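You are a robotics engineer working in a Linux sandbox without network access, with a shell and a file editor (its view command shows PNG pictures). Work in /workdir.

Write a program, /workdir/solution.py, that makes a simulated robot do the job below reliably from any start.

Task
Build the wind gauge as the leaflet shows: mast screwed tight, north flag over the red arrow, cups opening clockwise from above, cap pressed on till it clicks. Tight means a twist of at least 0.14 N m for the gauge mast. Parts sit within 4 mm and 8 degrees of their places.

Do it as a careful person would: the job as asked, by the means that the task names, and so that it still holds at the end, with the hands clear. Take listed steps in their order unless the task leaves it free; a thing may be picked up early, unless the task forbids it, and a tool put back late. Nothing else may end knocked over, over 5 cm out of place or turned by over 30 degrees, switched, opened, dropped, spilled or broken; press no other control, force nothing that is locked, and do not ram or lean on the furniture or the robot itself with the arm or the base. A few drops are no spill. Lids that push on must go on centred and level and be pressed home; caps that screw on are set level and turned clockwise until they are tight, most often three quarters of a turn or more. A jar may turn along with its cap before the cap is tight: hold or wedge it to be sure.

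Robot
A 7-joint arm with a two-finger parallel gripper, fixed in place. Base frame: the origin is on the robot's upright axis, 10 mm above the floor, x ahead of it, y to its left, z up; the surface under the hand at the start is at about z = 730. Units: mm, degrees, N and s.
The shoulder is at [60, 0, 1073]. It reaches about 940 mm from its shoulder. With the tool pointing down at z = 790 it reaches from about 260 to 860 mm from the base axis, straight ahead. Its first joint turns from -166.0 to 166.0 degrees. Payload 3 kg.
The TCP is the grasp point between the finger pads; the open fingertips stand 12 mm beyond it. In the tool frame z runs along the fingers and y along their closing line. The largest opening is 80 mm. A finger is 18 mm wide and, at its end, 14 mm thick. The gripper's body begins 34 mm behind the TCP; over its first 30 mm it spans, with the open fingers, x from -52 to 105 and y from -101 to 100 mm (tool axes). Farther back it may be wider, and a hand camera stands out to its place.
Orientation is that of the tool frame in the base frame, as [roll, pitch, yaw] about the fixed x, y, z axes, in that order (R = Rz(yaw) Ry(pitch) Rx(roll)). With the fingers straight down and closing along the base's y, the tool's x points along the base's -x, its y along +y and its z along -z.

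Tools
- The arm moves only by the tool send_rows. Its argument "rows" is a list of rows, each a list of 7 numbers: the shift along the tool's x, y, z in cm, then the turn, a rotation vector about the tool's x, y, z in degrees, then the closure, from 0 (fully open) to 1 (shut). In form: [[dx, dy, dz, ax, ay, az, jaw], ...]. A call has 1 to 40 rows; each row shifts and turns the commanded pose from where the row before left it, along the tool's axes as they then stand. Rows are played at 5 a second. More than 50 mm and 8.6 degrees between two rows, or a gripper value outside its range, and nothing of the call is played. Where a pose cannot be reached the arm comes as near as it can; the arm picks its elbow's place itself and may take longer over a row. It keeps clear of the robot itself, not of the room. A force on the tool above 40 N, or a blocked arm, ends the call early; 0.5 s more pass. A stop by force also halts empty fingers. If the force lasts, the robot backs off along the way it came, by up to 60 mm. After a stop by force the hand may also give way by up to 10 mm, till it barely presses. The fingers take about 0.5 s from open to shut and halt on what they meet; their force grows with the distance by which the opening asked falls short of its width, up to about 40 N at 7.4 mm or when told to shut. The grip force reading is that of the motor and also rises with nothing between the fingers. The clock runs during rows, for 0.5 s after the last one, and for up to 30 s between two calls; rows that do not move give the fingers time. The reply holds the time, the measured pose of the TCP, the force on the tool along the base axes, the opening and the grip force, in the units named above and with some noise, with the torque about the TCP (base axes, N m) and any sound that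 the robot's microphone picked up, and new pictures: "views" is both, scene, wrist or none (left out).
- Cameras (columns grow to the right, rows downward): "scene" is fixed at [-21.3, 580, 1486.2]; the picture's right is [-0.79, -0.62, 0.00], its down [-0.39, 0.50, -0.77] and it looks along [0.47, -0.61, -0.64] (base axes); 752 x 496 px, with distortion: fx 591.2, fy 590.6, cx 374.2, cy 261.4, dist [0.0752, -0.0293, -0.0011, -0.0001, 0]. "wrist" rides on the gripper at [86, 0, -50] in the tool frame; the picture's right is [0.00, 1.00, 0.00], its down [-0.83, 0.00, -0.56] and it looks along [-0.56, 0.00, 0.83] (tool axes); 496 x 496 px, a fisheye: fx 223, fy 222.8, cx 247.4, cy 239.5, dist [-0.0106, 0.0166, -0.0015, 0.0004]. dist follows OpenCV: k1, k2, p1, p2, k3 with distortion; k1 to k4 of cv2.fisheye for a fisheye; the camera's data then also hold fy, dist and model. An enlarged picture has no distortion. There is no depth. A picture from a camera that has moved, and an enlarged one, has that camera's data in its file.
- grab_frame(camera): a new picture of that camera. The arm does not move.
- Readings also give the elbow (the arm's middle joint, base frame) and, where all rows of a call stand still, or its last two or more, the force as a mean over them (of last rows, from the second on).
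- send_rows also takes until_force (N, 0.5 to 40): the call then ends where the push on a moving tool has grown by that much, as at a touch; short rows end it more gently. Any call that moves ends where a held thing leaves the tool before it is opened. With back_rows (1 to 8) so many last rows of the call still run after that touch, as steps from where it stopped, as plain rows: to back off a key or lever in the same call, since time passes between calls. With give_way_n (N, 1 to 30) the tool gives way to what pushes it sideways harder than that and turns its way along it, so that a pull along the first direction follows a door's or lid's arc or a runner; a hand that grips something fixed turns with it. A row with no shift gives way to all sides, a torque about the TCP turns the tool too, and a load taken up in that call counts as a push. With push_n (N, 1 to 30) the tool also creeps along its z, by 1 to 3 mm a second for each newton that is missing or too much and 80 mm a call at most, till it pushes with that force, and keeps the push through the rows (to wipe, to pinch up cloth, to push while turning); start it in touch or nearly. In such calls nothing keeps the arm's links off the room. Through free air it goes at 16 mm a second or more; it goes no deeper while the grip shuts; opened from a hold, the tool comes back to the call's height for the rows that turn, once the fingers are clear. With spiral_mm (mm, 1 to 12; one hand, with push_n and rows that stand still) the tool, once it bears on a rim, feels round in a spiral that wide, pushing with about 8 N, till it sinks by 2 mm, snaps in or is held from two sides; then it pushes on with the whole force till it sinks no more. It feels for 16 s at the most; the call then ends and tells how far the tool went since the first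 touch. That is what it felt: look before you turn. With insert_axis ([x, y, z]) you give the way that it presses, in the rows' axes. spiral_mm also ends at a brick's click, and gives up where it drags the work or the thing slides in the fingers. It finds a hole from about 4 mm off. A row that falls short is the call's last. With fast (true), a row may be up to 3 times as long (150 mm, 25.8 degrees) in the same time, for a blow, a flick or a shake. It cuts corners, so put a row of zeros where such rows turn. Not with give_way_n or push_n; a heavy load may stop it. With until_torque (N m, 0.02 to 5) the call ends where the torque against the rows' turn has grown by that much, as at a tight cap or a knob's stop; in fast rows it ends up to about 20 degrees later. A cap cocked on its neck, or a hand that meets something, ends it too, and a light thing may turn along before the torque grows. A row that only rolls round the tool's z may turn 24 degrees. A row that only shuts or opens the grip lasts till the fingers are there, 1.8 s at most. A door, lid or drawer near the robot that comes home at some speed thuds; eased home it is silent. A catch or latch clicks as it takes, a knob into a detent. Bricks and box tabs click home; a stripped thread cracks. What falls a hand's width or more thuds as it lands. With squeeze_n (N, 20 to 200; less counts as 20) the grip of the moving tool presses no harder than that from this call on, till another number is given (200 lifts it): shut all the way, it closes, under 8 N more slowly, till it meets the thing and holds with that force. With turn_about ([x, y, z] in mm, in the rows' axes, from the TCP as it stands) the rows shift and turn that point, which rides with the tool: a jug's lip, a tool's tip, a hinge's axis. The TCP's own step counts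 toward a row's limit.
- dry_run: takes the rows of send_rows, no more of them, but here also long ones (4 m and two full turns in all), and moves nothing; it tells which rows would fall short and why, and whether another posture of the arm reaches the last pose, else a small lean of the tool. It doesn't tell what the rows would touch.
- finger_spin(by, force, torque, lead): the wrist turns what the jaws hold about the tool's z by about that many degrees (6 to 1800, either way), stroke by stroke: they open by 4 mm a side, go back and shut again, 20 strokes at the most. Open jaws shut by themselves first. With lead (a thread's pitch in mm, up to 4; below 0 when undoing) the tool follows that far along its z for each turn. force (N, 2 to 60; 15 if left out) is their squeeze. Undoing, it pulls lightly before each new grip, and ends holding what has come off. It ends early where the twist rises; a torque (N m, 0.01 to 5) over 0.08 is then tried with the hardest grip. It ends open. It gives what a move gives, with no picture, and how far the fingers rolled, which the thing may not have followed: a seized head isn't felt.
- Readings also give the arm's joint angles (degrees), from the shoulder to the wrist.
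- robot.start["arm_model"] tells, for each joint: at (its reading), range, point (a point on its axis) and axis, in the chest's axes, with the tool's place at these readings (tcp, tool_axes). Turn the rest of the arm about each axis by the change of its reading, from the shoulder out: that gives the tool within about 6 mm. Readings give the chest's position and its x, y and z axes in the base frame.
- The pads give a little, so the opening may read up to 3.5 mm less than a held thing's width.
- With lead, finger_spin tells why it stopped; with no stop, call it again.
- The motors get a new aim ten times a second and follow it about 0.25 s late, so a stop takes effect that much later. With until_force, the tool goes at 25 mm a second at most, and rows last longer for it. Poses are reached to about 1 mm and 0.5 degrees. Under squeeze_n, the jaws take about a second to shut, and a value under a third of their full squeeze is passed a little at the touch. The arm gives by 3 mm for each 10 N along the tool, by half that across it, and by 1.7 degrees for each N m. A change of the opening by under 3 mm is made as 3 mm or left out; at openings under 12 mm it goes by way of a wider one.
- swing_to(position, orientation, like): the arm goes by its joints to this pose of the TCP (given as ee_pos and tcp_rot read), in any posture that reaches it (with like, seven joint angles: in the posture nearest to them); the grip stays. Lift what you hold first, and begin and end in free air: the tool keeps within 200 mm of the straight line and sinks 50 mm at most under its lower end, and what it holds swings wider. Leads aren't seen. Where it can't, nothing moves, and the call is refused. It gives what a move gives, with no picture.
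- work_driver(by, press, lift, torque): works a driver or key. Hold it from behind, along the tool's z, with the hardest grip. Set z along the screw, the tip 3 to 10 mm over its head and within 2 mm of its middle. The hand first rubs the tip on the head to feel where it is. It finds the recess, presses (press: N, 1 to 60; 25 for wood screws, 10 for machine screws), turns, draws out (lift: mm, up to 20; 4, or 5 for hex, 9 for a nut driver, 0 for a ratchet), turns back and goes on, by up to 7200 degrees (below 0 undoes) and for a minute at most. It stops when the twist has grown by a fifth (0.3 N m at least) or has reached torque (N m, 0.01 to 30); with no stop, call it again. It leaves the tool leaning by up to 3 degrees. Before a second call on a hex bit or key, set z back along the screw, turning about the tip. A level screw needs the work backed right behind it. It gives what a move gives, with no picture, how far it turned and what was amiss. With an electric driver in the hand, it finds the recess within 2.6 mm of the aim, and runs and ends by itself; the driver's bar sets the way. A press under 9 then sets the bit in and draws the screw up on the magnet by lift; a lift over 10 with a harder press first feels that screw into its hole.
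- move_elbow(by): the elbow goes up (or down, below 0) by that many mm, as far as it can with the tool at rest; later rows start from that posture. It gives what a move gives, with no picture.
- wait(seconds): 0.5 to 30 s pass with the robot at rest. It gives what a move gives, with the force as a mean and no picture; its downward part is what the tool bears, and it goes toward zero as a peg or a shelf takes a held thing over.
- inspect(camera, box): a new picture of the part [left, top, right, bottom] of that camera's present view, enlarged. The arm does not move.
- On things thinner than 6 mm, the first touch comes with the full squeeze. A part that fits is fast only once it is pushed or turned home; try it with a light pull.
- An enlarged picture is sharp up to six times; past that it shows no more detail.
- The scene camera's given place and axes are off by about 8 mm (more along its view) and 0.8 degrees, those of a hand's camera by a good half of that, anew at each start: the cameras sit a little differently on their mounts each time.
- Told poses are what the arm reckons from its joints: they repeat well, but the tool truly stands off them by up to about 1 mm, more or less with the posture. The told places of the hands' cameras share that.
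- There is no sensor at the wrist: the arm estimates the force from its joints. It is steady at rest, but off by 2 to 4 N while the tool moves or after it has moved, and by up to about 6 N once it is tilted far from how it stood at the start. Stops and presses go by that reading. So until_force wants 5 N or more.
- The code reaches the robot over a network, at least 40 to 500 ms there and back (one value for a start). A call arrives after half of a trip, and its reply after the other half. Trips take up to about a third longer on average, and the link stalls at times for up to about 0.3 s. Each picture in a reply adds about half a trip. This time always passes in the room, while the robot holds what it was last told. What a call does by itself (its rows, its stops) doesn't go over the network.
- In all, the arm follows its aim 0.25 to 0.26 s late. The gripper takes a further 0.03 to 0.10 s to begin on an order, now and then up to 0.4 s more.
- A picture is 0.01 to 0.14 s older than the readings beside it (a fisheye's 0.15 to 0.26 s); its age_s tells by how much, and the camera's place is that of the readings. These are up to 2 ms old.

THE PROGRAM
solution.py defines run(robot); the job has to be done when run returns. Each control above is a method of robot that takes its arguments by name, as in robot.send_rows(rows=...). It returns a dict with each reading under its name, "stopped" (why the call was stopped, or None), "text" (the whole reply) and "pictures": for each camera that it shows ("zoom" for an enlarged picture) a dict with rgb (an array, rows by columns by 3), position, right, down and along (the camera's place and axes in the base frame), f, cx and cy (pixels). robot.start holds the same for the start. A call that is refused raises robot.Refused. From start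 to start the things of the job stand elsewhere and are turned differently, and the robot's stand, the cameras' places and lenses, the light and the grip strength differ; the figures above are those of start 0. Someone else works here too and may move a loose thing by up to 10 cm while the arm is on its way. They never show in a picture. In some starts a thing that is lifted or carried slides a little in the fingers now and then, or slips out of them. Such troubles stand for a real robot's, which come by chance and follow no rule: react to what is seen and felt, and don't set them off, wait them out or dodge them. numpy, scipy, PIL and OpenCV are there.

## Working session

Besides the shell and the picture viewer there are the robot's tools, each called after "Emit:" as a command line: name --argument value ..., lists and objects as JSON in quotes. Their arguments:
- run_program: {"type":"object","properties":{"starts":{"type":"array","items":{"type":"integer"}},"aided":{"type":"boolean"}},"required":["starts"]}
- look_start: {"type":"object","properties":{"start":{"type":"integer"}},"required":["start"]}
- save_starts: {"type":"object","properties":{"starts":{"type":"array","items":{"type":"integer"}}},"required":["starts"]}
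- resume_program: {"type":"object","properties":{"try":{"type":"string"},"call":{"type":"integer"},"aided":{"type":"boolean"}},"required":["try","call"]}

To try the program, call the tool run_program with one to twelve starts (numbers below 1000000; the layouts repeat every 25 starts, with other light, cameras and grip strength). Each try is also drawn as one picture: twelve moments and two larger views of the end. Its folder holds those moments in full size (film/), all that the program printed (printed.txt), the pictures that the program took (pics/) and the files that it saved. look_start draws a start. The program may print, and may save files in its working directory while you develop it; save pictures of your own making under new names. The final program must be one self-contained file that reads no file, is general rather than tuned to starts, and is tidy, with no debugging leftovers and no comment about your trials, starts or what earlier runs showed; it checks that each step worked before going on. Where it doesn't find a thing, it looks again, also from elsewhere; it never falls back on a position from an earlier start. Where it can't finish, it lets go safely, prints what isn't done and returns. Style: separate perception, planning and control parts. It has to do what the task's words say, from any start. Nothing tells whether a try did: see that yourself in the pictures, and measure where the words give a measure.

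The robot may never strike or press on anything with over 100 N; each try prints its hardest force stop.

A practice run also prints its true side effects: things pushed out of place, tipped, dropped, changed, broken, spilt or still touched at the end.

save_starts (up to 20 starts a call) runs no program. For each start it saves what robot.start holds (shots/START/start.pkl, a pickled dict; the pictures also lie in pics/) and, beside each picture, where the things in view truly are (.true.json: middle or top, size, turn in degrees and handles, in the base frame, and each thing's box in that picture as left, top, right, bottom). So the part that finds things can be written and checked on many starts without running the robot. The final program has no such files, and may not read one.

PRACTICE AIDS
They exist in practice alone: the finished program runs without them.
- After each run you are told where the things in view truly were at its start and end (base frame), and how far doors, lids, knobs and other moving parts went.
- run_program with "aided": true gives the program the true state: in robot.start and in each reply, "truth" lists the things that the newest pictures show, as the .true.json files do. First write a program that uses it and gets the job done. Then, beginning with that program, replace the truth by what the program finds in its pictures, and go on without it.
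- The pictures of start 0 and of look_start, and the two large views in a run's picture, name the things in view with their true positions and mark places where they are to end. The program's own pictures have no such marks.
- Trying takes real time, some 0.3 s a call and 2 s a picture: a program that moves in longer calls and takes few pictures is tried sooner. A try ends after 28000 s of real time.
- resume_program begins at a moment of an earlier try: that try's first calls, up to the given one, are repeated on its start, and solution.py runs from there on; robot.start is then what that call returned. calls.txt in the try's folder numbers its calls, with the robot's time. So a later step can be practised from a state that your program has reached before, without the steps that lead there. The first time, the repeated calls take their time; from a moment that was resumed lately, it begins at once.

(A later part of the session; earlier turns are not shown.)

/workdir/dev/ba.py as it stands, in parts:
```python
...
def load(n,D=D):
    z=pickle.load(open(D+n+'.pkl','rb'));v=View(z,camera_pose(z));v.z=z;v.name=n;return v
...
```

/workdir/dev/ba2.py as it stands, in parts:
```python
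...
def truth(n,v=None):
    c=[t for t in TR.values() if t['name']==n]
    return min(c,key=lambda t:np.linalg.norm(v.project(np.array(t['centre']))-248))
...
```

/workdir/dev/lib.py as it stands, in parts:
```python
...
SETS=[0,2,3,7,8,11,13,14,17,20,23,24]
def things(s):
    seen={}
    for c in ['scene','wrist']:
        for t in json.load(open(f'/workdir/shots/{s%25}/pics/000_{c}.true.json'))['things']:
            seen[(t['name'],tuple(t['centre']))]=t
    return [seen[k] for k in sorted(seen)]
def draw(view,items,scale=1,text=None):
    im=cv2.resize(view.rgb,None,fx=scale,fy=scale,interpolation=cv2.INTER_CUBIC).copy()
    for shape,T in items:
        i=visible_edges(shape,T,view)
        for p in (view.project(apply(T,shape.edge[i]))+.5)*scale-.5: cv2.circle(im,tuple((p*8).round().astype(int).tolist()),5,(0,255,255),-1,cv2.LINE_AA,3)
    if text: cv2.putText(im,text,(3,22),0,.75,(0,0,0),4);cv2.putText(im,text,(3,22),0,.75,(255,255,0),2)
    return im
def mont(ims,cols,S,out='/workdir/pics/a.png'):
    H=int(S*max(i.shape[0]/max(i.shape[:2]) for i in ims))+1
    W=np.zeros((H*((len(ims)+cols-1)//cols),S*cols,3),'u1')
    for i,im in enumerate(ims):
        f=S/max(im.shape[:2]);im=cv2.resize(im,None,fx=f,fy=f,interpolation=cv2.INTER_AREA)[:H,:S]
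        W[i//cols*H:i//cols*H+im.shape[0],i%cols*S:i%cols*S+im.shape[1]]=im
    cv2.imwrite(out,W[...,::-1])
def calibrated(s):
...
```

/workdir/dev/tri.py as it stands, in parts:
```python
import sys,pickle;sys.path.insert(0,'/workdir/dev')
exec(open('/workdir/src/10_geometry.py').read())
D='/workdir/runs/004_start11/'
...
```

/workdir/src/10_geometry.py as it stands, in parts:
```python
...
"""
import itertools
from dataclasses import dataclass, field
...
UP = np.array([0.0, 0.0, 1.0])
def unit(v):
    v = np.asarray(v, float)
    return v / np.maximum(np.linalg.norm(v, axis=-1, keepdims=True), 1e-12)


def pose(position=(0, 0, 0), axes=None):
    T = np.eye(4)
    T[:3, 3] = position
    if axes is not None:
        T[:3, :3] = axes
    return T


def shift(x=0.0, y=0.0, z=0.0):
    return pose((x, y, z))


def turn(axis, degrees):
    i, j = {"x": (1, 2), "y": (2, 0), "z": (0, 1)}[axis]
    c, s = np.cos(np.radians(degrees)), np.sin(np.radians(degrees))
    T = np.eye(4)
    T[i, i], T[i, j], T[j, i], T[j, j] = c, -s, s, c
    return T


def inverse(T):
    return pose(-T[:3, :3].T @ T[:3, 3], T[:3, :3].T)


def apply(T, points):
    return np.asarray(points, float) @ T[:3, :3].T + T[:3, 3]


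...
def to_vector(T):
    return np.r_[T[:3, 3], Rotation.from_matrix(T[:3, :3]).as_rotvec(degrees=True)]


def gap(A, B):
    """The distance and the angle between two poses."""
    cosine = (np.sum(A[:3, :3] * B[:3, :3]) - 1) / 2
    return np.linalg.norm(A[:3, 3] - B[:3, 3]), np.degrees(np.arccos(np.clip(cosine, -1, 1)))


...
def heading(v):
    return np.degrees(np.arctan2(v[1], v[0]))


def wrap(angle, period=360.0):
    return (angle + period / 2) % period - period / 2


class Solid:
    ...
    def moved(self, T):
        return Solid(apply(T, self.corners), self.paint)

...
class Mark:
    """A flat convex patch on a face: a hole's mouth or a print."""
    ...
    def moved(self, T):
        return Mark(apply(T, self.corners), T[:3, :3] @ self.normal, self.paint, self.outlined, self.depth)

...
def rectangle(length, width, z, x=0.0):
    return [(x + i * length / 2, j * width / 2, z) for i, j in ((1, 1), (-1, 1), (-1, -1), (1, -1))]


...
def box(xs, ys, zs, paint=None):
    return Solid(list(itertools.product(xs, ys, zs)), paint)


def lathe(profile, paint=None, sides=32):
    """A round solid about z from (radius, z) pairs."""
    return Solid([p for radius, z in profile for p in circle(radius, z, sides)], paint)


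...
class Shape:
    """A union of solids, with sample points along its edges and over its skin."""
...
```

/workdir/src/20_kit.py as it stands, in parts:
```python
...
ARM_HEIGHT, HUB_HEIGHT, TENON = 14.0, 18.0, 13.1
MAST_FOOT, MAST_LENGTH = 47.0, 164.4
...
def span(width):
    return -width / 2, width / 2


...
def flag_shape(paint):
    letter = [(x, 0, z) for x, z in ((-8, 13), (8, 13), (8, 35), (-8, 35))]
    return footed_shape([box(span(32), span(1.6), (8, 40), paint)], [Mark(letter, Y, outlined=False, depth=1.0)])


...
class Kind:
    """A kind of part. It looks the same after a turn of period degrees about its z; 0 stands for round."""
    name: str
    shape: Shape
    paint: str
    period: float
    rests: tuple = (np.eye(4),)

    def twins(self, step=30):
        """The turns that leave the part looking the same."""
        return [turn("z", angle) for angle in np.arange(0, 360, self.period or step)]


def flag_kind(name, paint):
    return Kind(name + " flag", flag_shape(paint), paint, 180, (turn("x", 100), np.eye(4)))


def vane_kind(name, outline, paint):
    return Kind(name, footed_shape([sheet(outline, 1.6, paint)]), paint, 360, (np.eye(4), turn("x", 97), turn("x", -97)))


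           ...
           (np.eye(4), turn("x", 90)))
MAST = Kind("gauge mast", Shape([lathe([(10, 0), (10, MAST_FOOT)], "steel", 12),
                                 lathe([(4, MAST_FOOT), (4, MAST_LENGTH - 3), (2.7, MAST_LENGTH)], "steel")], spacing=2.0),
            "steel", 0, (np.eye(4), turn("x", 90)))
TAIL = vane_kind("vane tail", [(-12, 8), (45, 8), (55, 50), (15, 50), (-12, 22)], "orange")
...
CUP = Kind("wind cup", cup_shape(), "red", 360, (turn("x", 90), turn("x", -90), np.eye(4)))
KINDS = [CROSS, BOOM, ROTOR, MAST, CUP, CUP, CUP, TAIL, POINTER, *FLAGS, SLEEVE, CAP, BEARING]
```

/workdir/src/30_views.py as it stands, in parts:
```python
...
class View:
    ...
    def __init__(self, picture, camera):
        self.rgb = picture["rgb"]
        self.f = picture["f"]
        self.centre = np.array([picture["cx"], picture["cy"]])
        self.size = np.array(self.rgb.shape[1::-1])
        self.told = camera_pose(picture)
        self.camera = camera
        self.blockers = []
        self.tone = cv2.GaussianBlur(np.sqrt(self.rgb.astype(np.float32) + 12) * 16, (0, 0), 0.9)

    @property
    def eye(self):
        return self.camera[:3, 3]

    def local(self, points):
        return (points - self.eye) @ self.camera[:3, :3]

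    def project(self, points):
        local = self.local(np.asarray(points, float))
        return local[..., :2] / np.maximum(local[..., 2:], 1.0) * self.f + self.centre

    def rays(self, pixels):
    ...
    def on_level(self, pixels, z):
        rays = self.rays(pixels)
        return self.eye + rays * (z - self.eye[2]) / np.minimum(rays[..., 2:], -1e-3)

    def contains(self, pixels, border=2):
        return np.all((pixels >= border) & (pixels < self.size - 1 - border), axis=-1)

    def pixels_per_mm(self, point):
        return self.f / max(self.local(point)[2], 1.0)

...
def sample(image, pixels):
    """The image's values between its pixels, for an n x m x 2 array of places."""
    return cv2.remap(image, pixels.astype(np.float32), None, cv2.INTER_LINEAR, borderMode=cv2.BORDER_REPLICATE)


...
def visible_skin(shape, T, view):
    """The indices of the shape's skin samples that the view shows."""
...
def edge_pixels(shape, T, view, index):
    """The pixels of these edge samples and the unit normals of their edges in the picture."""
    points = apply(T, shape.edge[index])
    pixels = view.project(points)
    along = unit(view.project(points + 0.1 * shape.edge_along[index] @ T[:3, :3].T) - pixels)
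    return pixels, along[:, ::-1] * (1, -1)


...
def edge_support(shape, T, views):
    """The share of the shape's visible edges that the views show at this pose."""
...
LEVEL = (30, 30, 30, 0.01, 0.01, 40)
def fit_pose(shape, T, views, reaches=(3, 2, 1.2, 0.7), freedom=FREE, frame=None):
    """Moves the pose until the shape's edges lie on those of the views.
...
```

View /workdir/pics/a.png

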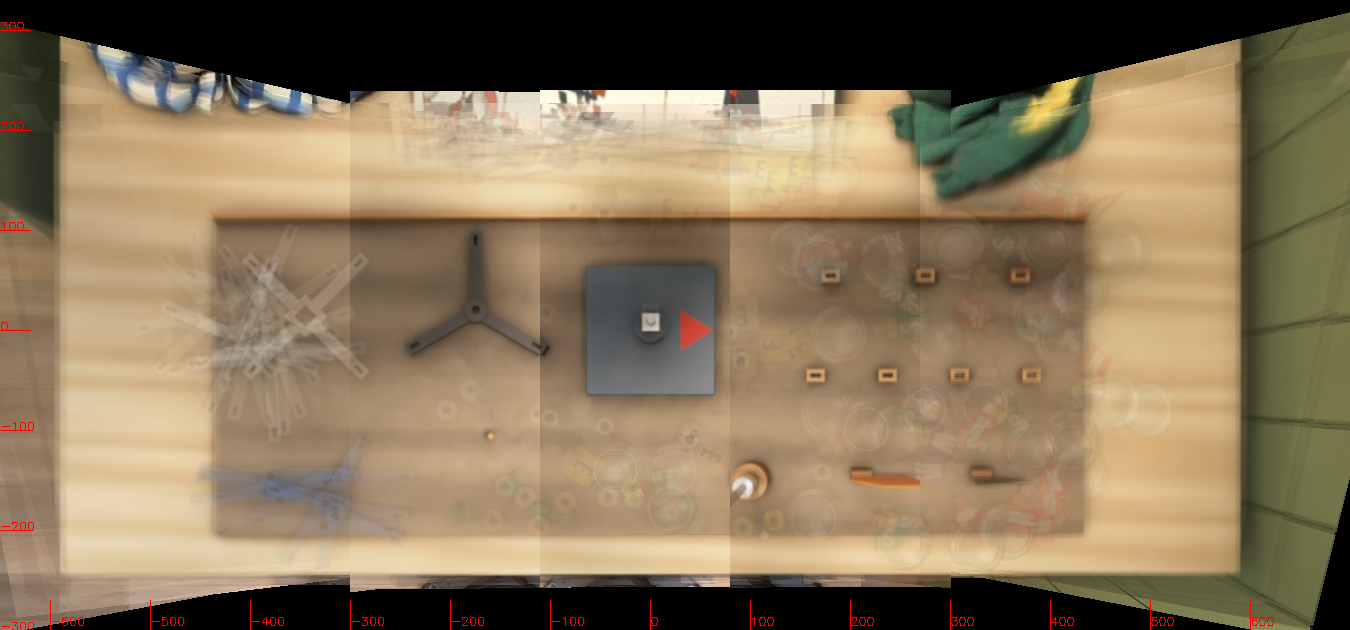

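```bash
cd /workdir && cat > /tmp/t.py <<'EOF'
exec(open('/workdir/dev/lib.py').read())
H=Shape([box(span(18),span(12),(0,14),'wood')],[Mark(rectangle(10.45,4.45,14),UP)],1.0)
places=[(165,-45),(237,-45),(309,-45),(381,-45),(180,55),(275,55),(370,55)]
res=[];truth={}
for s in SETS:
    d,V,B=calibrated(s);vs=[v for k,v in V.items()]
    res.append([to_vector(inverse(B)@fit_pose(H,B@shift(*p),vs,(2,1.2,.7),LEVEL)) for p in places])
    out=[]
    for t in things(s):
        kind=[k for k in KINDS if k.name==t['name']][0];best=None
        c=np.array(t['centre'],float)
        use=[v for v in vs if v.contains(v.project(c))]
        tilt=t['tilt']
        opts=[turn('z',t['yaw'])@turn('y',p)@turn('x',sg*np.degrees(np.arccos(np.clip(np.cos(np.radians(tilt))/np.cos(np.radians(p)),-1,1)))) for sg in (1,-1) for p in ((0,) if tilt in(0,90,100) and kind is not CUP else (0,10,-10,22,-22,35,-35) if tilt>40 else (0,tilt*.7,-tilt*.7,tilt,-tilt))]
        for R in opts:
            P=apply(R,kind.shape.corners)
            T=shift(*(c-(P.min(0)+P.max(0))/2))@R
            T=fit_pose(kind.shape,T,use,freedom=(1,1,1,10,10,10));sc=edge_support(kind.shape,T,use)
            if best is None or sc>best[0]: best=(sc,T)
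        out.append((t['name'],best[1],best[0],c))
    truth[s]=out
    print(s,' '.join('%s:%.2f'%(n.split()[-1][:4],sc) for n,T,sc,c in out))
print(np.median(res,0));print(np.median(abs(res-np.median(res,0)),0))
pickle.dump(truth,open('/workdir/dev/truth.pkl','wb'))
EOF
time python3 /tmp/t.py
```

```text
0 bear:0.70 cros:0.67 flag:0.63 mast:0.66 cap:0.64 flag:0.67 flag:0.74 slee:0.63 roto:0.09 boom:0.80 poin:0.68 tail:0.75 flag:0.62 cup:0.47 cup:0.63 cup:0.63
2 bear:0.67 cros:0.61 flag:0.27 mast:0.55 cap:0.73 flag:0.32 flag:0.40 slee:0.70 roto:0.06 boom:0.64 poin:0.47 tail:0.59 flag:0.68 cup:0.40 cup:0.46 cup:0.60
3 bear:0.73 cros:0.80 flag:0.25 mast:0.72 cap:0.71 flag:0.68 flag:0.28 slee:0.57 roto:0.10 boom:0.80 poin:0.67 tail:0.66 flag:0.30 cup:0.66 cup:0.31 cup:0.61
7 bear:0.84 cros:0.77 flag:0.73 mast:0.71 cap:0.92 flag:0.65 flag:0.39 slee:0.73 roto:0.09 boom:0.91 poin:0.72 tail:0.78 flag:0.48 cup:0.65 cup:0.31 cup:0.57
8 bear:0.83 cros:0.76 flag:0.65 mast:0.77 cap:0.95 flag:0.75 flag:0.34 slee:0.74 roto:0.07 boom:0.80 poin:0.51 tail:0.71 flag:0.31 cup:0.54 cup:0.73 cup:0.64
11 bear:0.74 cros:0.79 flag:0.60 mast:0.71 cap:0.78 flag:0.45 flag:0.70 slee:0.72 roto:0.10 boom:0.79 poin:0.67 tail:0.68 flag:0.64 cup:0.63 cup:0.71 cup:0.31
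13 bear:0.71 cros:0.78 flag:0.79 mast:0.72 cap:0.89 flag:0.24 flag:0.28 slee:0.79 roto:0.08 boom:0.73 poin:0.73 tail:0.72 flag:0.81 cup:0.58 cup:0.33 cup:0.26
14 bear:0.84 cros:0.79 flag:0.27 mast:0.74 cap:0.97 flag:0.76 flag:0.41 slee:0.78 roto:0.08 boom:0.91 poin:0.57 tail:0.68 flag:0.25 cup:0.59 cup:0.39 cup:0.71
17 bear:0.82 cros:0.75 flag:0.34 mast:0.75 cap:0.97 flag:0.74 flag:0.72 slee:0.73 roto:0.08 boom:0.81 poin:0.75 tail:0.76 flag:0.36 cup:0.67 cup:0.44 cup:0.49
20 bear:0.70 cros:0.68 flag:0.29 mast:0.68 cap:0.70 flag:0.41 flag:0.13 slee:0.62 roto:0.08 boom:0.75 poin:0.59 tail:0.65 flag:0.48 cup:0.54 cup:0.32 cup:0.42
23 bear:0.76 cros:0.70 flag:0.26 mast:0.65 cap:0.91 flag:0.28 flag:0.21 slee:0.72 roto:0.06 boom:0.82 poin:0.59 tail:0.68 flag:0.30 cup:0.28 cup:0.42 cup:0.54
24 bear:0.78 cros:0.75 flag:0.70 mast:0.71 cap:0.89 flag:0.26 flag:0.16 slee:0.73 roto:0.08 boom:0.79 poin:0.70 tail:0.73 flag:0.75 cup:0.44 cup:0.46 cup:0.24
[[165.02 -44.82   0.3    0.     0.    -0.05]
 [237.05 -44.76   0.03   0.     0.    -0.08]
 [309.06 -45.03   0.19   0.     0.     0.63]
 [381.   -44.7    0.35   0.     0.     0.28]
 [180.18  54.83  -0.14  -0.    -0.     0.03]
 [275.1   55.29  -0.14   0.     0.     0.14]
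 [370.03  55.13   0.46   0.    -0.     0.2 ]]
[[0.13 0.32 0.34 0.   0.   0.39]
 [0.13 0.6  0.3  0.   0.   0.31]
 [0.19 0.95 0.48 0.   0.   0.56]
 [0.12 0.74 0.38 0.   0.   0.35]
 [0.21 0.72 0.53 0.   0.   0.67]
 [0.15 0.65 0.35 0.   0.   0.18]
 [0.17 0.9  0.32 0.   0.   0.25]]
real	0m27.093s
user	0m27.240s
sys	0m0.200s
```

```bash
cd /workdir && sed -i "s/for R in opts:/for R,mode in itertools.product(opts,(0,1)):/; s/            T=shift(\*(c-(P.min(0)+P.max(0))\/2))@R/            if kind is ROTOR: R=R@turn('z',90);P=apply(R,kind.shape.corners)\n            T=shift(*(c-((P.min(0)+P.max(0))\/2 if mode else apply(R,kind.shape.middle))))@R/; s/freedom=(1,1,1,10,10,10)/(5,3,2,1.2,.7),freedom=(3,3,1,10,10,10)/" /tmp/t.py && python3 /tmp/t.py | head -12 | sed 's/[a-z]*://g'
cat > /tmp/c.py <<'EOF'
exec(open('/workdir/dev/lib.py').read())
truth=pickle.load(open('/workdir/dev/truth.pkl','rb'))
rows=[]
names=[k.name for k in KINDS[:5]+KINDS[7:]]
for s in SETS:
    d,V,B=calibrated(s);row=[]
    for name in names+['wood','tray','table','plate','arrow']:
        px=[]
        for v in V.values():
            if name in('tray','table','plate','arrow'):
                P={'tray':[(x,-100,0) for x in range(-400,400,20)],'table':[(x,-230,-9) for x in range(-400,400,20)],'plate':[(-50,y,14) for y in range(-50,50,10)],'arrow':[(x,0,14) for x in range(35,55,3)]}[name]
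                u=v.project(apply(B,P));u=u[v.contains(u)].round().astype(int);px+=list(v.rgb[u[:,1],u[:,0]]);continue
            for n,T,sc,c in truth[s]:
                if (n==name or name=='wood') and sc>.45:
                    kind=[k for k in KINDS if k.name==n][0];i=visible_skin(kind.shape,T,v);i=i[kind.shape.skin_paint[i]==(kind.paint if name!='wood' else name)]
                    u=v.project(apply(T,kind.shape.skin[i])).round().astype(int);px+=list(v.rgb[u[:,1],u[:,0]])
        px=np.array(px) if px else np.zeros((1,3),'u1');px=px[np.argsort(px.astype(int).sum(1))]
        row.append(np.pad(np.tile(px[np.linspace(0,len(px)-1,70).astype(int)],(28,1,1)),((1,1),(2,2),(0,0))))
    rows.append(np.hstack(row))
cv2.imwrite('/workdir/pics/a.png',np.vstack(rows)[...,::-1]);print(names)
A=np.vstack(rows)[15::30].reshape(len(SETS),-1,74,3)[:,:,2:72]
for j,n in enumerate(names+['wood','tray','table','plate','arrow']):
    h=cv2.cvtColor(A[:,j].astype('f4')/255,cv2.COLOR_RGB2HSV).reshape(-1,3);h[:,0]=wrap(h[:,0]-150)+150
    print('%-18s'%n,*[np.percentile(h[:,k],[10,30,50,70,90]).round(0 if k==0 else 2) for k in range(3)])
EOF
python3 /tmp/c.py
```

```text
0 0.71 0.73 0.63 0.65 0.64 0.68 0.74 0.63 0.75 0.79 0.68 0.75 0.62 0.65 0.63 0.64
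2 0.71 0.63 0.65 0.55 0.82 0.67 0.77 0.72 0.62 0.64 0.53 0.59 0.67 0.60 0.55 0.65
3 0.72 0.80 0.59 0.71 0.74 0.68 0.74 0.58 0.75 0.80 0.67 0.66 0.61 0.67 0.57 0.61
7 0.84 0.76 0.74 0.71 0.92 0.65 0.83 0.73 0.78 0.92 0.73 0.78 0.74 0.66 0.75 0.63
8 0.83 0.76 0.65 0.76 0.96 0.75 0.77 0.73 0.77 0.79 0.64 0.71 0.72 0.69 0.73 0.64
11 0.78 0.80 0.60 0.73 0.80 0.71 0.70 0.72 0.75 0.82 0.67 0.69 0.75 0.64 0.71 0.63
13 0.73 0.79 0.79 0.73 0.89 0.63 0.77 0.79 0.78 0.74 0.73 0.72 0.81 0.60 0.64 0.63
14 0.85 0.79 0.67 0.75 0.97 0.76 0.82 0.78 0.83 0.91 0.65 0.69 0.59 0.65 0.72 0.71
17 0.83 0.75 0.60 0.76 0.97 0.74 0.72 0.73 0.82 0.81 0.75 0.76 0.74 0.67 0.61 0.60
20 0.72 0.69 0.64 0.70 0.78 0.68 0.59 0.62 0.52 0.76 0.59 0.64 0.50 0.57 0.58 0.51
23 0.77 0.70 0.71 0.66 0.92 0.62 0.68 0.72 0.72 0.82 0.62 0.70 0.71 0.63 0.66 0.69
24 0.80 0.75 0.71 0.72 0.91 0.76 0.73 0.73 0.76 0.79 0.71 0.74 0.75 0.63 0.63 0.73
['compass cross', 'vane boom', 'three-armed rotor', 'gauge mast', 'wind cup', 'vane tail', 'vane pointer', 'north flag', 'east flag', 'south flag', 'west flag', 'spacer sleeve', 'mast cap', 'brass bearing']
compass cross      [28. 31. 35. 39. 51.] [0.02 0.1  0.13 0.17 0.23] [0.36 0.61 0.81 0.91 1.  ]
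vane boom          [216. 217. 219. 220. 225.] [0.31 0.44 0.48 0.51 0.55] [0.34 0.51 0.63 0.71 0.83]
three-armed rotor  [18. 26. 30. 33. 39.] [0.1  0.13 0.18 0.27 0.4 ] [0.13 0.21 0.28 0.35 0.45]
gauge mast         [27. 29. 31. 33. 38.] [0.05 0.28 0.36 0.42 0.53] [0.44 0.51 0.62 0.78 0.97]
wind cup           [ 7.  9. 11. 14. 28.] [0.41 0.62 0.73 0.79 0.86] [0.35 0.46 0.53 0.63 0.79]
vane tail          [23. 24. 25. 27. 31.] [0.48 0.62 0.71 0.77 0.83] [0.5  0.57 0.75 0.93 1.  ]
vane pointer       [27. 29. 31. 33. 37.] [0.25 0.39 0.43 0.5  0.59] [0.19 0.23 0.27 0.34 0.52]
north flag         [ 6.  7.  7.  9. 13.] [0.49 0.71 0.77 0.82 0.86] [0.52 0.69 0.81 0.91 0.99]
east flag          [40. 43. 46. 51. 58.] [0.41 0.56 0.65 0.72 0.84] [0.64 0.83 0.92 0.98 1.  ]
south flag         [ 84. 116. 125. 128. 132.] [0.31 0.42 0.47 0.51 0.56] [0.27 0.41 0.51 0.56 0.71]
west flag          [  6. 279. 283. 290. 309.] [0.14 0.29 0.4  0.47 0.53] [0.25 0.39 0.49 0.58 0.8 ]
spacer sleeve      [29. 32. 34. 36. 51.] [0.04 0.19 0.24 0.3  0.36] [0.4  0.5  0.61 0.77 0.96]
mast cap           [ 80. 102. 114. 120. 124.] [0.37 0.41 0.44 0.47 0.51] [0.27 0.44 0.55 0.64 0.77]
brass bearing      [32. 37. 40. 46. 59.] [0.2  0.48 0.59 0.68 0.78] [0.43 0.63 0.85 0.96 1.  ]
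wood               [26. 28. 29. 30. 32.] [0.48 0.54 0.57 0.61 0.67] [0.34 0.49 0.66 0.79 0.95]
tray               [29. 31. 32. 33. 35.] [0.27 0.34 0.36 0.38 0.41] [0.45 0.62 0.69 0.78 0.91]
table              [33. 35. 37. 40. 58.] [0.18 0.28 0.33 0.36 0.39] [0.76 0.84 0.91 0.98 1.  ]
plate              [ 80. 170. 200. 210. 224.] [0.02 0.04 0.05 0.07 0.15] [0.28 0.42 0.51 0.57 0.65]
arrow              [4. 5. 6. 6. 8.] [0.56 0.65 0.69 0.73 0.76] [0.62 0.86 0.94 0.99 1.  ]
```

View /workdir/pics/a.png

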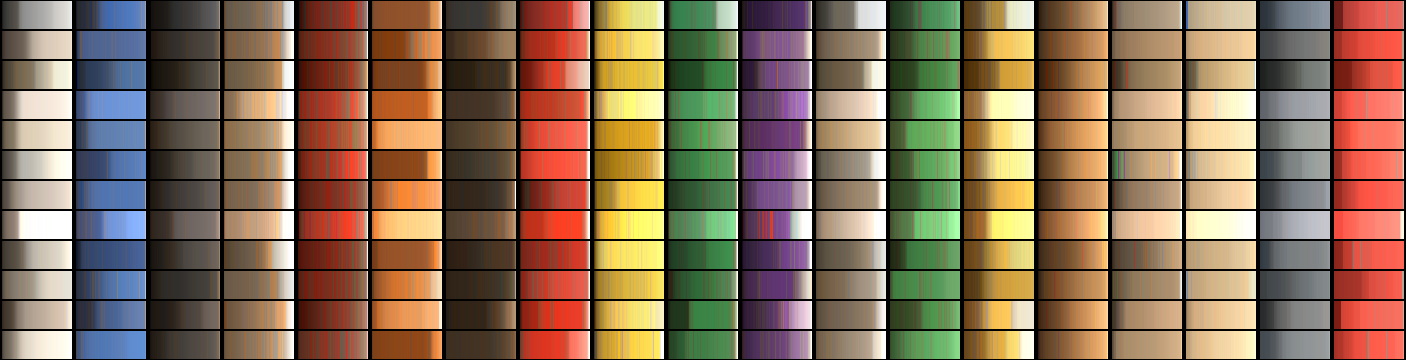

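```bash
cd /workdir && cat > /tmp/t.py <<'EOF'
exec(open('/workdir/dev/lib.py').read())
ims=[]
for s in (0,3,17,8,14,20):
    d,V,B=calibrated(s)
    rim=Shape([box(span(872),(108,115),(0,14),'wood'),box(span(872),(-210,115),(-9,0)),lathe([(3,0),(3,20)]).moved(shift(-160,-105)),lathe([(18,0),(18,20.5)]).moved(shift(100,-150))],spacing=6)
    for k in ('sur0','sur1','sur4') if s in(0,17) else ():
        ims.append(draw(V[k],[(rim,B)],2,f'{s}{k}'))
mont(ims,3,640)
EOF
python3 /tmp/t.py
```

```text
(no output)
```

View /workdir/pics/a.png

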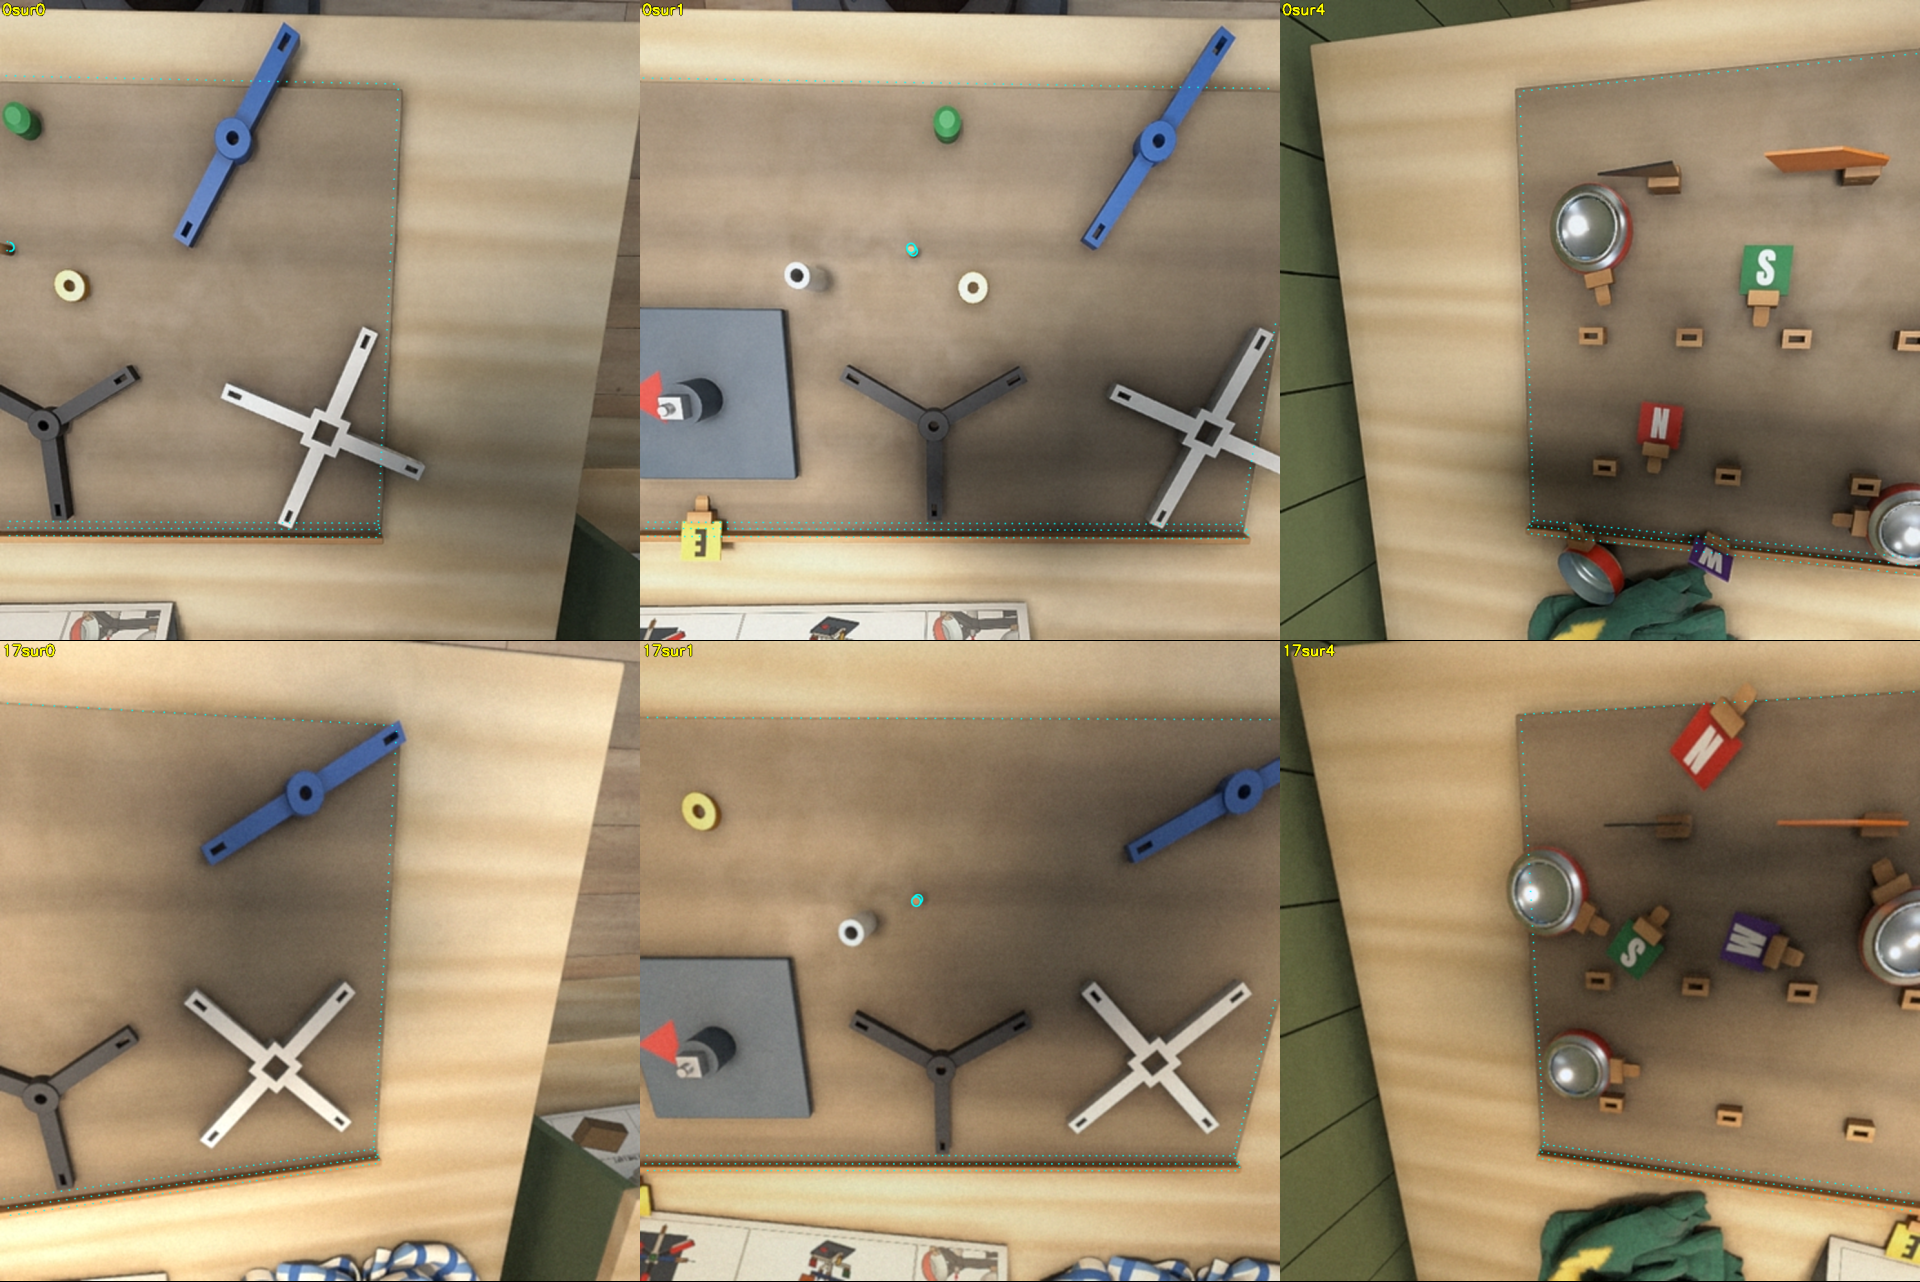

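```bash
cd /workdir && cat > /tmp/t.py <<'EOF'
exec(open('/workdir/dev/lib.py').read())
# vote for lines along x in (y,z)
ys=np.arange(100,128,.25);zs=np.arange(-14,26,.25);acc=np.zeros((len(zs),len(ys)))
pz=np.arange(5,50,1.);pacc=np.zeros(len(pz));pegs=[Shape([lathe([(3,0),(3,z)])],spacing=1) for z in pz]
for s in SETS:
    d,V,B=calibrated(s)
    for k,v in V.items():
        g=np.sqrt((cv2.Sobel(v.tone,-1,1,0)**2+cv2.Sobel(v.tone,-1,0,1)**2).sum(2))/8;g=g/(g+6)
        Y_,Z_=np.meshgrid(ys,zs)
        if k[:3]!='sur':
          for x in range(-400,420,12):
            px=v.project(apply(B,np.stack([Y_*0+x,Y_,Z_],-1)))
            if v.contains(px).all(): acc+=sample(g,px)
        elif v.contains(v.project(apply(B,[-160,-105,20]))): pacc+=[edge_support(p,B@shift(-160,-105),[v]) for p in pegs]
im=cv2.resize(((acc-acc.min())/np.ptp(acc)*255).astype('u1')[::-1],None,fx=4,fy=4)
for y in range(100,128,4): cv2.putText(im,str(y),(int((y-100)*16),635),0,.4,255);cv2.line(im,(int((y-100)*16),600),(int((y-100)*16),640),255)
for z in range(-12,26,4): cv2.putText(im,str(z),(0,int((26-z)*16)),0,.4,255)
cv2.imwrite('/workdir/pics/a.png',im);print(pz[pacc.argmax()],pacc.round(1))
EOF
python3 /tmp/t.py
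```

```text
20.0 [10.7 10.7 10.8 10.8 10.8 10.7 10.6 10.5 10.5 10.6 11.  11.8 12.8 13.5 13.9 14.  13.6 13.2 12.6 12.  11.3 10.8 10.5 10.3 10.1 10.   9.9  9.8  9.7  9.5  9.3
  9.1  8.8  8.7  8.5  8.4  8.3  8.2  8.   7.9  7.8  7.7  7.5  7.4  7.3]
```

View /workdir/pics/a.png

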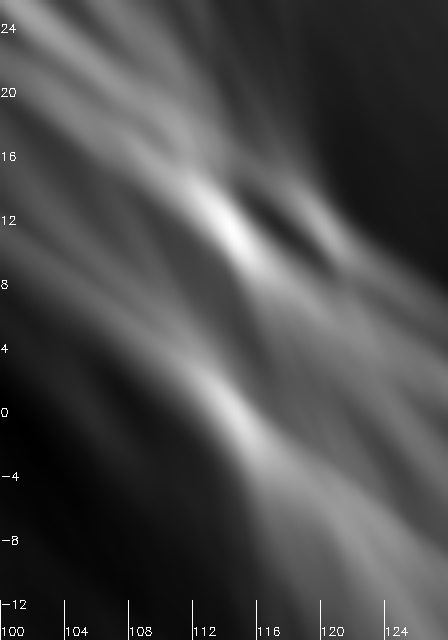

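```bash
cd /workdir && cat >> src/20_kit.py <<'EOF'

# The tray that carries the base, in the base's frame: x is north, the rim is on the side of +y.
TABLE_LEVEL = -9.0
HOLDERS = ([shift(165 + 72 * k, -45) for k in range(4)] + [shift(180 + 95 * k, 55) for k in range(3)]
           + [shift(210, -144), shift(330, -144)])
MAST_RING = shift(100, -150)
TRAY = box(span(872), (-210, 120), (-60, 0))
TRAY_FITTINGS = [box(span(872), (114, 120), (-20, 12)),
                 lathe([(3, -10), (3, 20)], sides=8).moved(shift(-160, -105)),
                 lathe([(18, -10), (18, 20.5)], sides=16).moved(MAST_RING),
                 *[box(span(18), span(12), (-10, ARM_HEIGHT)).moved(T) for T in HOLDERS]]
EOF
python3 - <<'EOF'
s=open('/workdir/src/20_kit.py').read()
s=s.replace('''MAST = Kind("gauge mast", Shape([lathe([(10, 0), (10, MAST_FOOT)], "steel", 12),
                                 lathe([(4, MAST_FOOT), (4, MAST_LENGTH - 3), (2.7, MAST_LENGTH)], "steel")], spacing=2.0),
            "steel", 0, (np.eye(4), turn("x", 90)))''','''MAST = Kind("gauge mast", Shape([lathe([(10, 0), (10, MAST_FOOT)], sides=12),
                                 lathe([(4, MAST_FOOT), (4, MAST_LENGTH - 3), (2.7, MAST_LENGTH)])], spacing=2.0),
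            None, 0, (np.eye(4), turn("x", 90)))''')
s=s.replace('''    shape: Shape
    paint: str
''','''    shape: Shape
''')
import re
s=s.replace('flag_shape(paint), paint, 180','flag_shape(paint), 180').replace('1.6, paint)]), paint, 360','1.6, paint)]), 360')
s=re.sub(r'\), "(red|white|blue|black|brass|green)", (\d+)(\)\n|,)',r'), \2\3',s)
s=s.replace('            None, 0, (np','            0, (np')
open('/workdir/src/20_kit.py','w').write(s)
EOF
cat > src/32_search.py <<'EOF'


# =============================================================================
# Perception: the search for a part's pose
# =============================================================================

# The ranges of hue, saturation and brightness (against the picture's median) in which each paint shows.
ANY = (-1000, 1000)
PAINTS = {"red": ((-12, 14), (0.48, 1), ANY), "orange": ((18, 32), (0.5, 1), ANY),
          "yellow": ((40, 64), (0.48, 1), ANY), "brass": ((38, 70), (0.1, 1), (0.6, 9)),
          "green": ((85, 165), (0.24, 1), ANY), "blue": ((195, 240), (0.26, 1), ANY),
          "purple": ((255, 325), (0.2, 1), ANY), "wood": ((21, 37), (0.48, 1), ANY),
          "white": (ANY, (0, 0.23), (0.75, 9)), "black": (ANY, (0, 0.5), (0, 0.62)),
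          "slate": (ANY, (0, 0.2), (0.2, 1.3)), "steel": (ANY, (0, 0.24), ANY)}
GRID = 2.0
DIRECTIONS = 8


def paint_maps(rgb):
    """For each paint, how well each pixel agrees with it."""
    def within(values, limits, softness):
        return np.clip(1 + np.minimum(values - limits[0], limits[1] - values) / softness, 0, 1)

    hue, saturation, value = cv2.split(cv2.cvtColor(cv2.blur(rgb.astype(np.float32) / 255, (3, 3)), cv2.COLOR_RGB2HSV))
    value = value / max(np.median(value), 0.1)
    return np.array([within(wrap(hue - np.mean(h)) + np.mean(h), h, 5) * within(saturation, s, 0.1) * within(value, v, 0.2)
                     for h, s, v in PAINTS.values()], np.float32)


def edge_maps(tone):
    """For each direction of an edge's normal, how clearly each pixel shows such an edge."""
    gx, gy = (cv2.Sobel(tone, -1, *order, scale=1 / 8) for order in ((1, 0), (0, 1)))
    angles = np.arange(DIRECTIONS) * np.pi / DIRECTIONS
    across = np.array([np.linalg.norm(gx * float(np.cos(a)) + gy * float(np.sin(a)), axis=2) for a in angles])
    strength = np.maximum(across - 1.7 * np.roll(across, DIRECTIONS // 2, axis=0) - 1.0, 0)
    return strength / (strength + 2.5)


def paint_numbers(shape):
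    """The number of each skin sample's paint; -1 where it has none."""
    numbers = {paint: k for k, paint in enumerate(PAINTS)}
    return np.array([numbers.get(paint, -1) for paint in shape.skin_paint])


class Clues:
    """Coarse maps of a view's edges and paints, in which many poses are scored quickly."""
    BORDER, UNSEEN = 120, 50

    def __init__(self, view, point):
        self.step = max(1.0, GRID * view.pixels_per_mm(point))
        spread = cv2.getStructuringElement(cv2.MORPH_ELLIPSE, (int(1.3 * self.step) | 1,) * 2)
        layers = [cv2.GaussianBlur(cv2.dilate(m, spread), (0, 0), 0.4 * self.step) for m in edge_maps(view.tone)]
        layers = [cv2.resize(m, None, fx=1 / self.step, fy=1 / self.step, interpolation=cv2.INTER_AREA)
                  for m in [*layers, *view.paints]]
        self.maps = np.pad((np.array(layers) * 255).astype(np.uint8), ((0, 0), (self.BORDER,) * 2, (self.BORDER,) * 2),
                           constant_values=self.UNSEEN)

    def scores(self, layers, pixels, steps):
        """The mean clue under these samples, for every shift of up to so many steps."""
        if len(layers) == 0:
            return np.full((2 * steps + 1,) * 2, 0.5)
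        windows = np.lib.stride_tricks.sliding_window_view(self.maps, (2 * steps + 1,) * 2, axis=(1, 2))
        corners = np.floor((pixels + 0.5) / self.step).astype(int) + self.BORDER - steps
        x, y = np.clip(corners, 0, np.array(windows.shape[2:0:-1]) - 1).T
        return windows[layers, y, x].sum(axis=0, dtype=np.uint16) / (255.0 * len(layers))


def thinned(index, count):
    return index if len(index) <= count else index[np.linspace(0, len(index) - 1, count).astype(int)]


class Template:
    """A shape's samples, for coarse scoring."""

    def __init__(self, shape):
        self.shape = shape
        paints = paint_numbers(shape)
        self.painted = thinned(np.flatnonzero(paints >= 0), 200)
        self.paints = paints

    def best_shift(self, T, view, steps):
        """The best score among shifts of the pose across the view, and that shift in pixels."""
        shape = self.shape
        clues = view.clues(apply(T, shape.middle))
        sight = unit(apply(inverse(T), view.eye) - shape.middle)
        left, right = shape.edge_left @ sight > 0, shape.edge_right @ sight > 0
        pixels, normals = edge_pixels(shape, T, view, thinned(np.flatnonzero((left ^ right) | (left & shape.edge_sharp)), 110))
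        layers = np.round(np.arctan2(normals[:, 1], normals[:, 0]) * DIRECTIONS / np.pi).astype(int) % DIRECTIONS
        skin = self.painted[shape.skin_normal[self.painted] @ sight > 0.3]
        paint = clues.scores(DIRECTIONS + self.paints[skin], view.project(apply(T, shape.skin[skin])), steps)
        scores = clues.scores(layers, pixels, steps) * (0.15 + paint)
        y, x = np.unravel_index(scores.argmax(), scores.shape)
        return scores[y, x], (np.array([x, y]) - steps) * clues.step

    def slid(self, T, view, reach):
        """The pose shifted on its level, by about reach at most, to where it scores best; and that score."""
        middle = apply(T, self.shape.middle)
        score, offset = self.best_shift(T, view, int(np.ceil(reach / GRID)))
        return score, shift(*view.on_level(view.project(middle) + offset, middle[2]) - middle) @ T

    def at_best_height(self, T, view, views):
        """The pose shifted along the view's line of sight to where the other views agree best."""
        middle = apply(T, self.shape.middle)
        ray = (view.eye - middle) / (view.eye - middle)[2]
        others = [other for other in views if other is not view]
        poses = [shift(*ray * rise) @ T for rise in (0, 4, -4, -9, 8, 13, -14, 18)]
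        return max(poses, key=lambda P: sum(self.best_shift(P, other, 0)[0] for other in others))


def paint_support(shape, T, views):
    """The share of the shape's visible paint that the views show at this pose."""
    paints = paint_numbers(shape)
    values = []
    for view in views:
        index = visible_skin(shape, T, view)
        index = index[paints[index] >= 0]
        x, y = view.project(apply(T, shape.skin[index])).round().astype(int).T
        values.append(view.paints[paints[index], y, x])
    values = np.concatenate(values) if values else []
    return float(np.mean(values)) if len(values) else 0.7


def support(shape, T, views):
    """How well the views bear out the pose, from 0 to 1."""
    return edge_support(shape, T, views) * min(1.0, 0.2 + 1.25 * paint_support(shape, T, views))


def resting_turns(kind, leaning):
    """Orientations in which the part rests on a level top, or in which it leans on something."""
    leans = [np.eye(4)]
    if leaning:
        leans = [turn("z", way) @ turn("x", lean) @ turn("z", -way) for lean in (22, 45) for way in range(0, 360, 45)]
    step = np.degrees((6.0 if leaning else 4.5) / kind.shape.radius)
    turns = []
    for rest in kind.rests:
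        upright = rest[2, 2] > 0.99
        for lean in leans:
            period = kind.period if upright and not leaning else 360
            if not (leaning and upright and heading(lean[:3, 2]) % 360 >= max(kind.period, 44)):
                turns += [turn("z", yaw) @ lean @ rest for yaw in np.linspace(0, period, int(period / step) + 1, endpoint=False)]
    return turns


def set_down(shape, turned, spot):
    """The pose with this orientation whose middle is over the spot and whose lowest point is on its level."""
    middle = apply(turned, shape.middle)
    return shift(spot[0] - middle[0], spot[1] - middle[1], spot[2] - (shape.corners @ turned[2, :3]).min()) @ turned


def showing(views, point):
    """The views that show the point, those that show it best first."""
    def merit(view):
        return view.pixels_per_mm(point) * (1.2 - np.abs(view.project(point) / view.size * 2 - 1).max())

    return sorted((view for view in views if view.contains(view.project(point))), key=merit, reverse=True)


def distinct(scored, shape, count):
    """The best of (score, pose, ...) entries, leaving out those that are much like a better one."""
    kept = []
    for entry in sorted(scored, key=lambda e: -e[0]):
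        T = entry[1] @ shift(*shape.middle)
        gaps = (gap(T, other[1] @ shift(*shape.middle)) for other in kept)
        if all(distance > 7 or angle > 25 for distance, angle in gaps):
            kept.append(entry)
            if len(kept) == count:
                break
    return kept


def refine(shape, T, views, reaches=(3.5, 2.5, 1.5, 1.0, 0.7)):
    """The fitted pose near T and its support."""
    views = showing(views, apply(T, shape.middle))[:3]
    T = fit_pose(shape, T, views, reaches, (20, 20, 5, 6, 6, 30))
    return support(shape, T, views), T


def search(kind, views, spots, reach, leaning=False, count=6):
    """The likeliest (support, pose) entries for a part whose middle is over or near one of the spots."""
    template = Template(kind.shape)
    turns = resting_turns(kind, leaning)
    guesses = []
    for spot in spots:
        for view in showing(views, spot)[:1]:
            guesses += [(*template.slid(set_down(kind.shape, turned, spot), view, reach), view) for turned in turns]
    fits = []
    for _, T, view in distinct(guesses, kind.shape, count):
        T = template.at_best_height(T, view, showing(views, apply(T, kind.shape.middle)))
        fits.append(refine(kind.shape, T, views))
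    return distinct(fits, kind.shape, count)
EOF
python3 - <<'EOF'
s=open('/workdir/src/30_views.py').read()
s=s.replace('''(0, 0), 0.9)

''','''(0, 0), 0.9)
        self._clues = None

    @functools.cached_property
    def paints(self):
        return paint_maps(self.rgb)

    def clues(self, point):
        if self._clues is None:
            self._clues = Clues(self, point)
        return self._clues

''',1)
open('/workdir/src/30_views.py','w').write(s)
s=open('/workdir/src/10_geometry.py').read()
s=s.replace('import itertools','import functools\nimport itertools')
open('/workdir/src/10_geometry.py','w').write(s)
EOF
cat >> dev/lib.py <<'EOF'
cv2.setNumThreads(1)
def kind_of(n): return [k for k in KINDS if k.name==n][0]
def err(kind,T,T0):
    M=shift(*kind.shape.middle) if kind.period==360 else shift(z=kind.shape.middle[2])
    return min((gap(T@S@M,T0@M) for S in kind.twins(2)),key=lambda g:g[1])
EOF
sed -i '1i import os;os.environ["OPENBLAS_NUM_THREADS"]="1"' dev/lib.py
cat > /tmp/t.py <<'EOF'
exec(open('/workdir/dev/lib.py').read())
truth=pickle.load(open('/workdir/dev/truth.pkl','rb'))
ims=[]
for s in SETS:
    d,V,B=calibrated(s);o=[]
    for k in range(7):
        vs=[V[n] for n in V if n.startswith('near%d'%k)];P=d['near%d0'%k]['P']
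        n,T0,sc0,c=min(truth[s],key=lambda e:np.linalg.norm(e[3]-P));kind=kind_of(n)
        t=time.time();spot=np.r_[P[:2]+(5,-7),B[2,3]]
        r=search(kind,vs,[spot],20);t1=time.time()-t
        r2=search(kind,vs,[spot],20,True);t2=time.time()-t
        best=max(r+r2,key=lambda e:e[0]);e=err(kind,best[1],T0)
        wrong=max([x[0] for x in r+r2 if err(kind,x[1],best[1])[1]>15]+[0])
        o.append('%s %.2f/%.2f w%.2f e%.0f,%.0f'%(n[:2],r[0][0],r2[0][0],wrong,*e))
        if e[0]>2 or e[1]>5 or best[0]<.55: ims.append(draw(vs[0],[(kind.shape,best[1])],1,f'{s} '+o[-1])[:,:])
    print(s,' | '.join(o),'%.1f %.1f'%(t1,t2))
mont(ims[:20],5,380)
EOF
time python3 /tmp/t.py
```

```text
0 wi 0.70/0.61 w0.61 e0,0 | wi 0.22/0.71 w0.53 e0,0 | no 0.85/0.83 w0.29 e0,0 | we 0.78/0.78 w0.27 e0,0 | so 0.73/0.72 w0.14 e0,0 | wi 0.72/0.50 w0.67 e0,0 | ea 0.58/0.78 w0.44 e0,2 0.3 0.5
2 wi 0.60/0.31 w0.50 e0,0 | wi 0.64/0.60 w0.60 e1,1 | we 0.70/0.66 w0.34 e1,1 | so 0.83/0.83 w0.39 e0,0 | no 0.33/0.78 w0.33 e0,2 | wi 0.59/0.32 w0.55 e1,0 | ea 0.83/0.82 w0.36 e0,0 0.3 0.5
3 wi 0.68/0.48 w0.53 e0,2 | we 0.80/0.76 w0.31 e1,0 | no 0.79/0.77 w0.37 e0,1 | wi 0.61/0.33 w0.60 e0,3 | so 0.80/0.80 w0.28 e0,0 | wi 0.71/0.49 w0.69 e0,1 | ea 0.79/0.50 w0.31 e0,1 0.3 0.5
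7 wi 0.61/0.43 w0.56 e7,178 | so 0.84/0.83 w0.39 e0,0 | wi 0.57/0.32 w0.48 e1,4 | no 0.71/0.29 w0.29 e0,0 | we 0.82/0.81 w0.40 e0,0 | ea 0.64/0.63 w0.24 e0,0 | wi 0.78/0.32 w0.60 e0,0 0.4 0.9
8 wi 0.76/0.45 w0.48 e0,0 | we 0.75/0.75 w0.40 e0,0 | wi 0.65/0.48 w0.55 e0,1 | no 0.84/0.84 w0.39 e0,1 | so 0.80/0.78 w0.39 e1,0 | wi 0.66/0.45 w0.59 e0,1 | ea 0.77/0.57 w0.57 e0,0 0.3 0.5
11 no 0.80/0.79 w0.32 e0,0 | wi 0.60/0.41 w0.55 e1,1 | so 0.80/0.77 w0.45 e1,1 | wi 0.64/0.37 w0.53 e0,0 | we 0.71/0.65 w0.32 e0,0 | wi 0.71/0.70 w0.70 e0,0 | ea 0.80/0.31 w0.31 e0,0 0.3 0.5
13 we 0.83/0.81 w0.34 e0,0 | wi 0.67/0.44 w0.54 e1,0 | wi 0.67/0.43 w0.61 e0,0 | wi 0.60/0.40 w0.58 e5,178 | so 0.82/0.81 w0.43 e0,0 | no 0.76/0.76 w0.27 e0,1 | ea 0.80/0.79 w0.32 e0,0 0.3 0.5
14 no 0.78/0.78 w0.32 e0,1 | we 0.56/0.44 w0.20 e0,0 | wi 0.21/0.73 w0.39 e1,0 | so 0.83/0.83 w0.46 e0,0 | wi 0.73/0.73 w0.57 e1,1 | wi 0.61/0.38 w0.57 e6,176 | ea 0.82/0.81 w0.32 e1,0 0.3 0.5
17 no 0.76/0.74 w0.26 e0,0 | wi 0.58/0.43 w0.47 e0,0 | so 0.79/0.78 w0.28 e0,0 | wi 0.58/0.37 w0.56 e3,180 | we 0.77/0.75 w0.29 e0,0 | wi 0.66/0.44 w0.59 e0,1 | ea 0.71/0.63 w0.34 e0,0 0.2 0.5
20 no 0.77/0.75 w0.34 e0,0 | wi 0.62/0.41 w0.56 e1,1 | so 0.58/0.51 w0.30 e1,1 | wi 0.60/0.44 w0.51 e1,2 | we 0.62/0.57 w0.34 e0,0 | ea 0.64/0.62 w0.32 e0,0 | wi 0.54/0.54 w0.46 e0,2 0.3 0.9
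23 no 0.71/0.68 w0.31 e1,2 | so 0.69/0.65 w0.34 e0,0 | wi 0.68/0.53 w0.53 e0,0 | wi 0.66/0.39 w0.61 e0,0 | we 0.69/0.62 w0.32 e0,0 | wi 0.70/0.49 w0.62 e0,1 | ea 0.74/0.72 w0.44 e0,1 0.3 0.5
24 no 0.82/0.79 w0.40 e0,0 | so 0.78/0.78 w0.34 e0,1 | we 0.81/0.76 w0.27 e0,0 | wi 0.68/0.49 w0.59 e0,0 | wi 0.33/0.69 w0.39 e0,0 | ea 0.79/0.78 w0.33 e0,0 | wi 0.61/0.43 w0.60 e0,1 0.3 0.9
real	0m57.389s
user	0m56.967s
sys	0m0.412s
```

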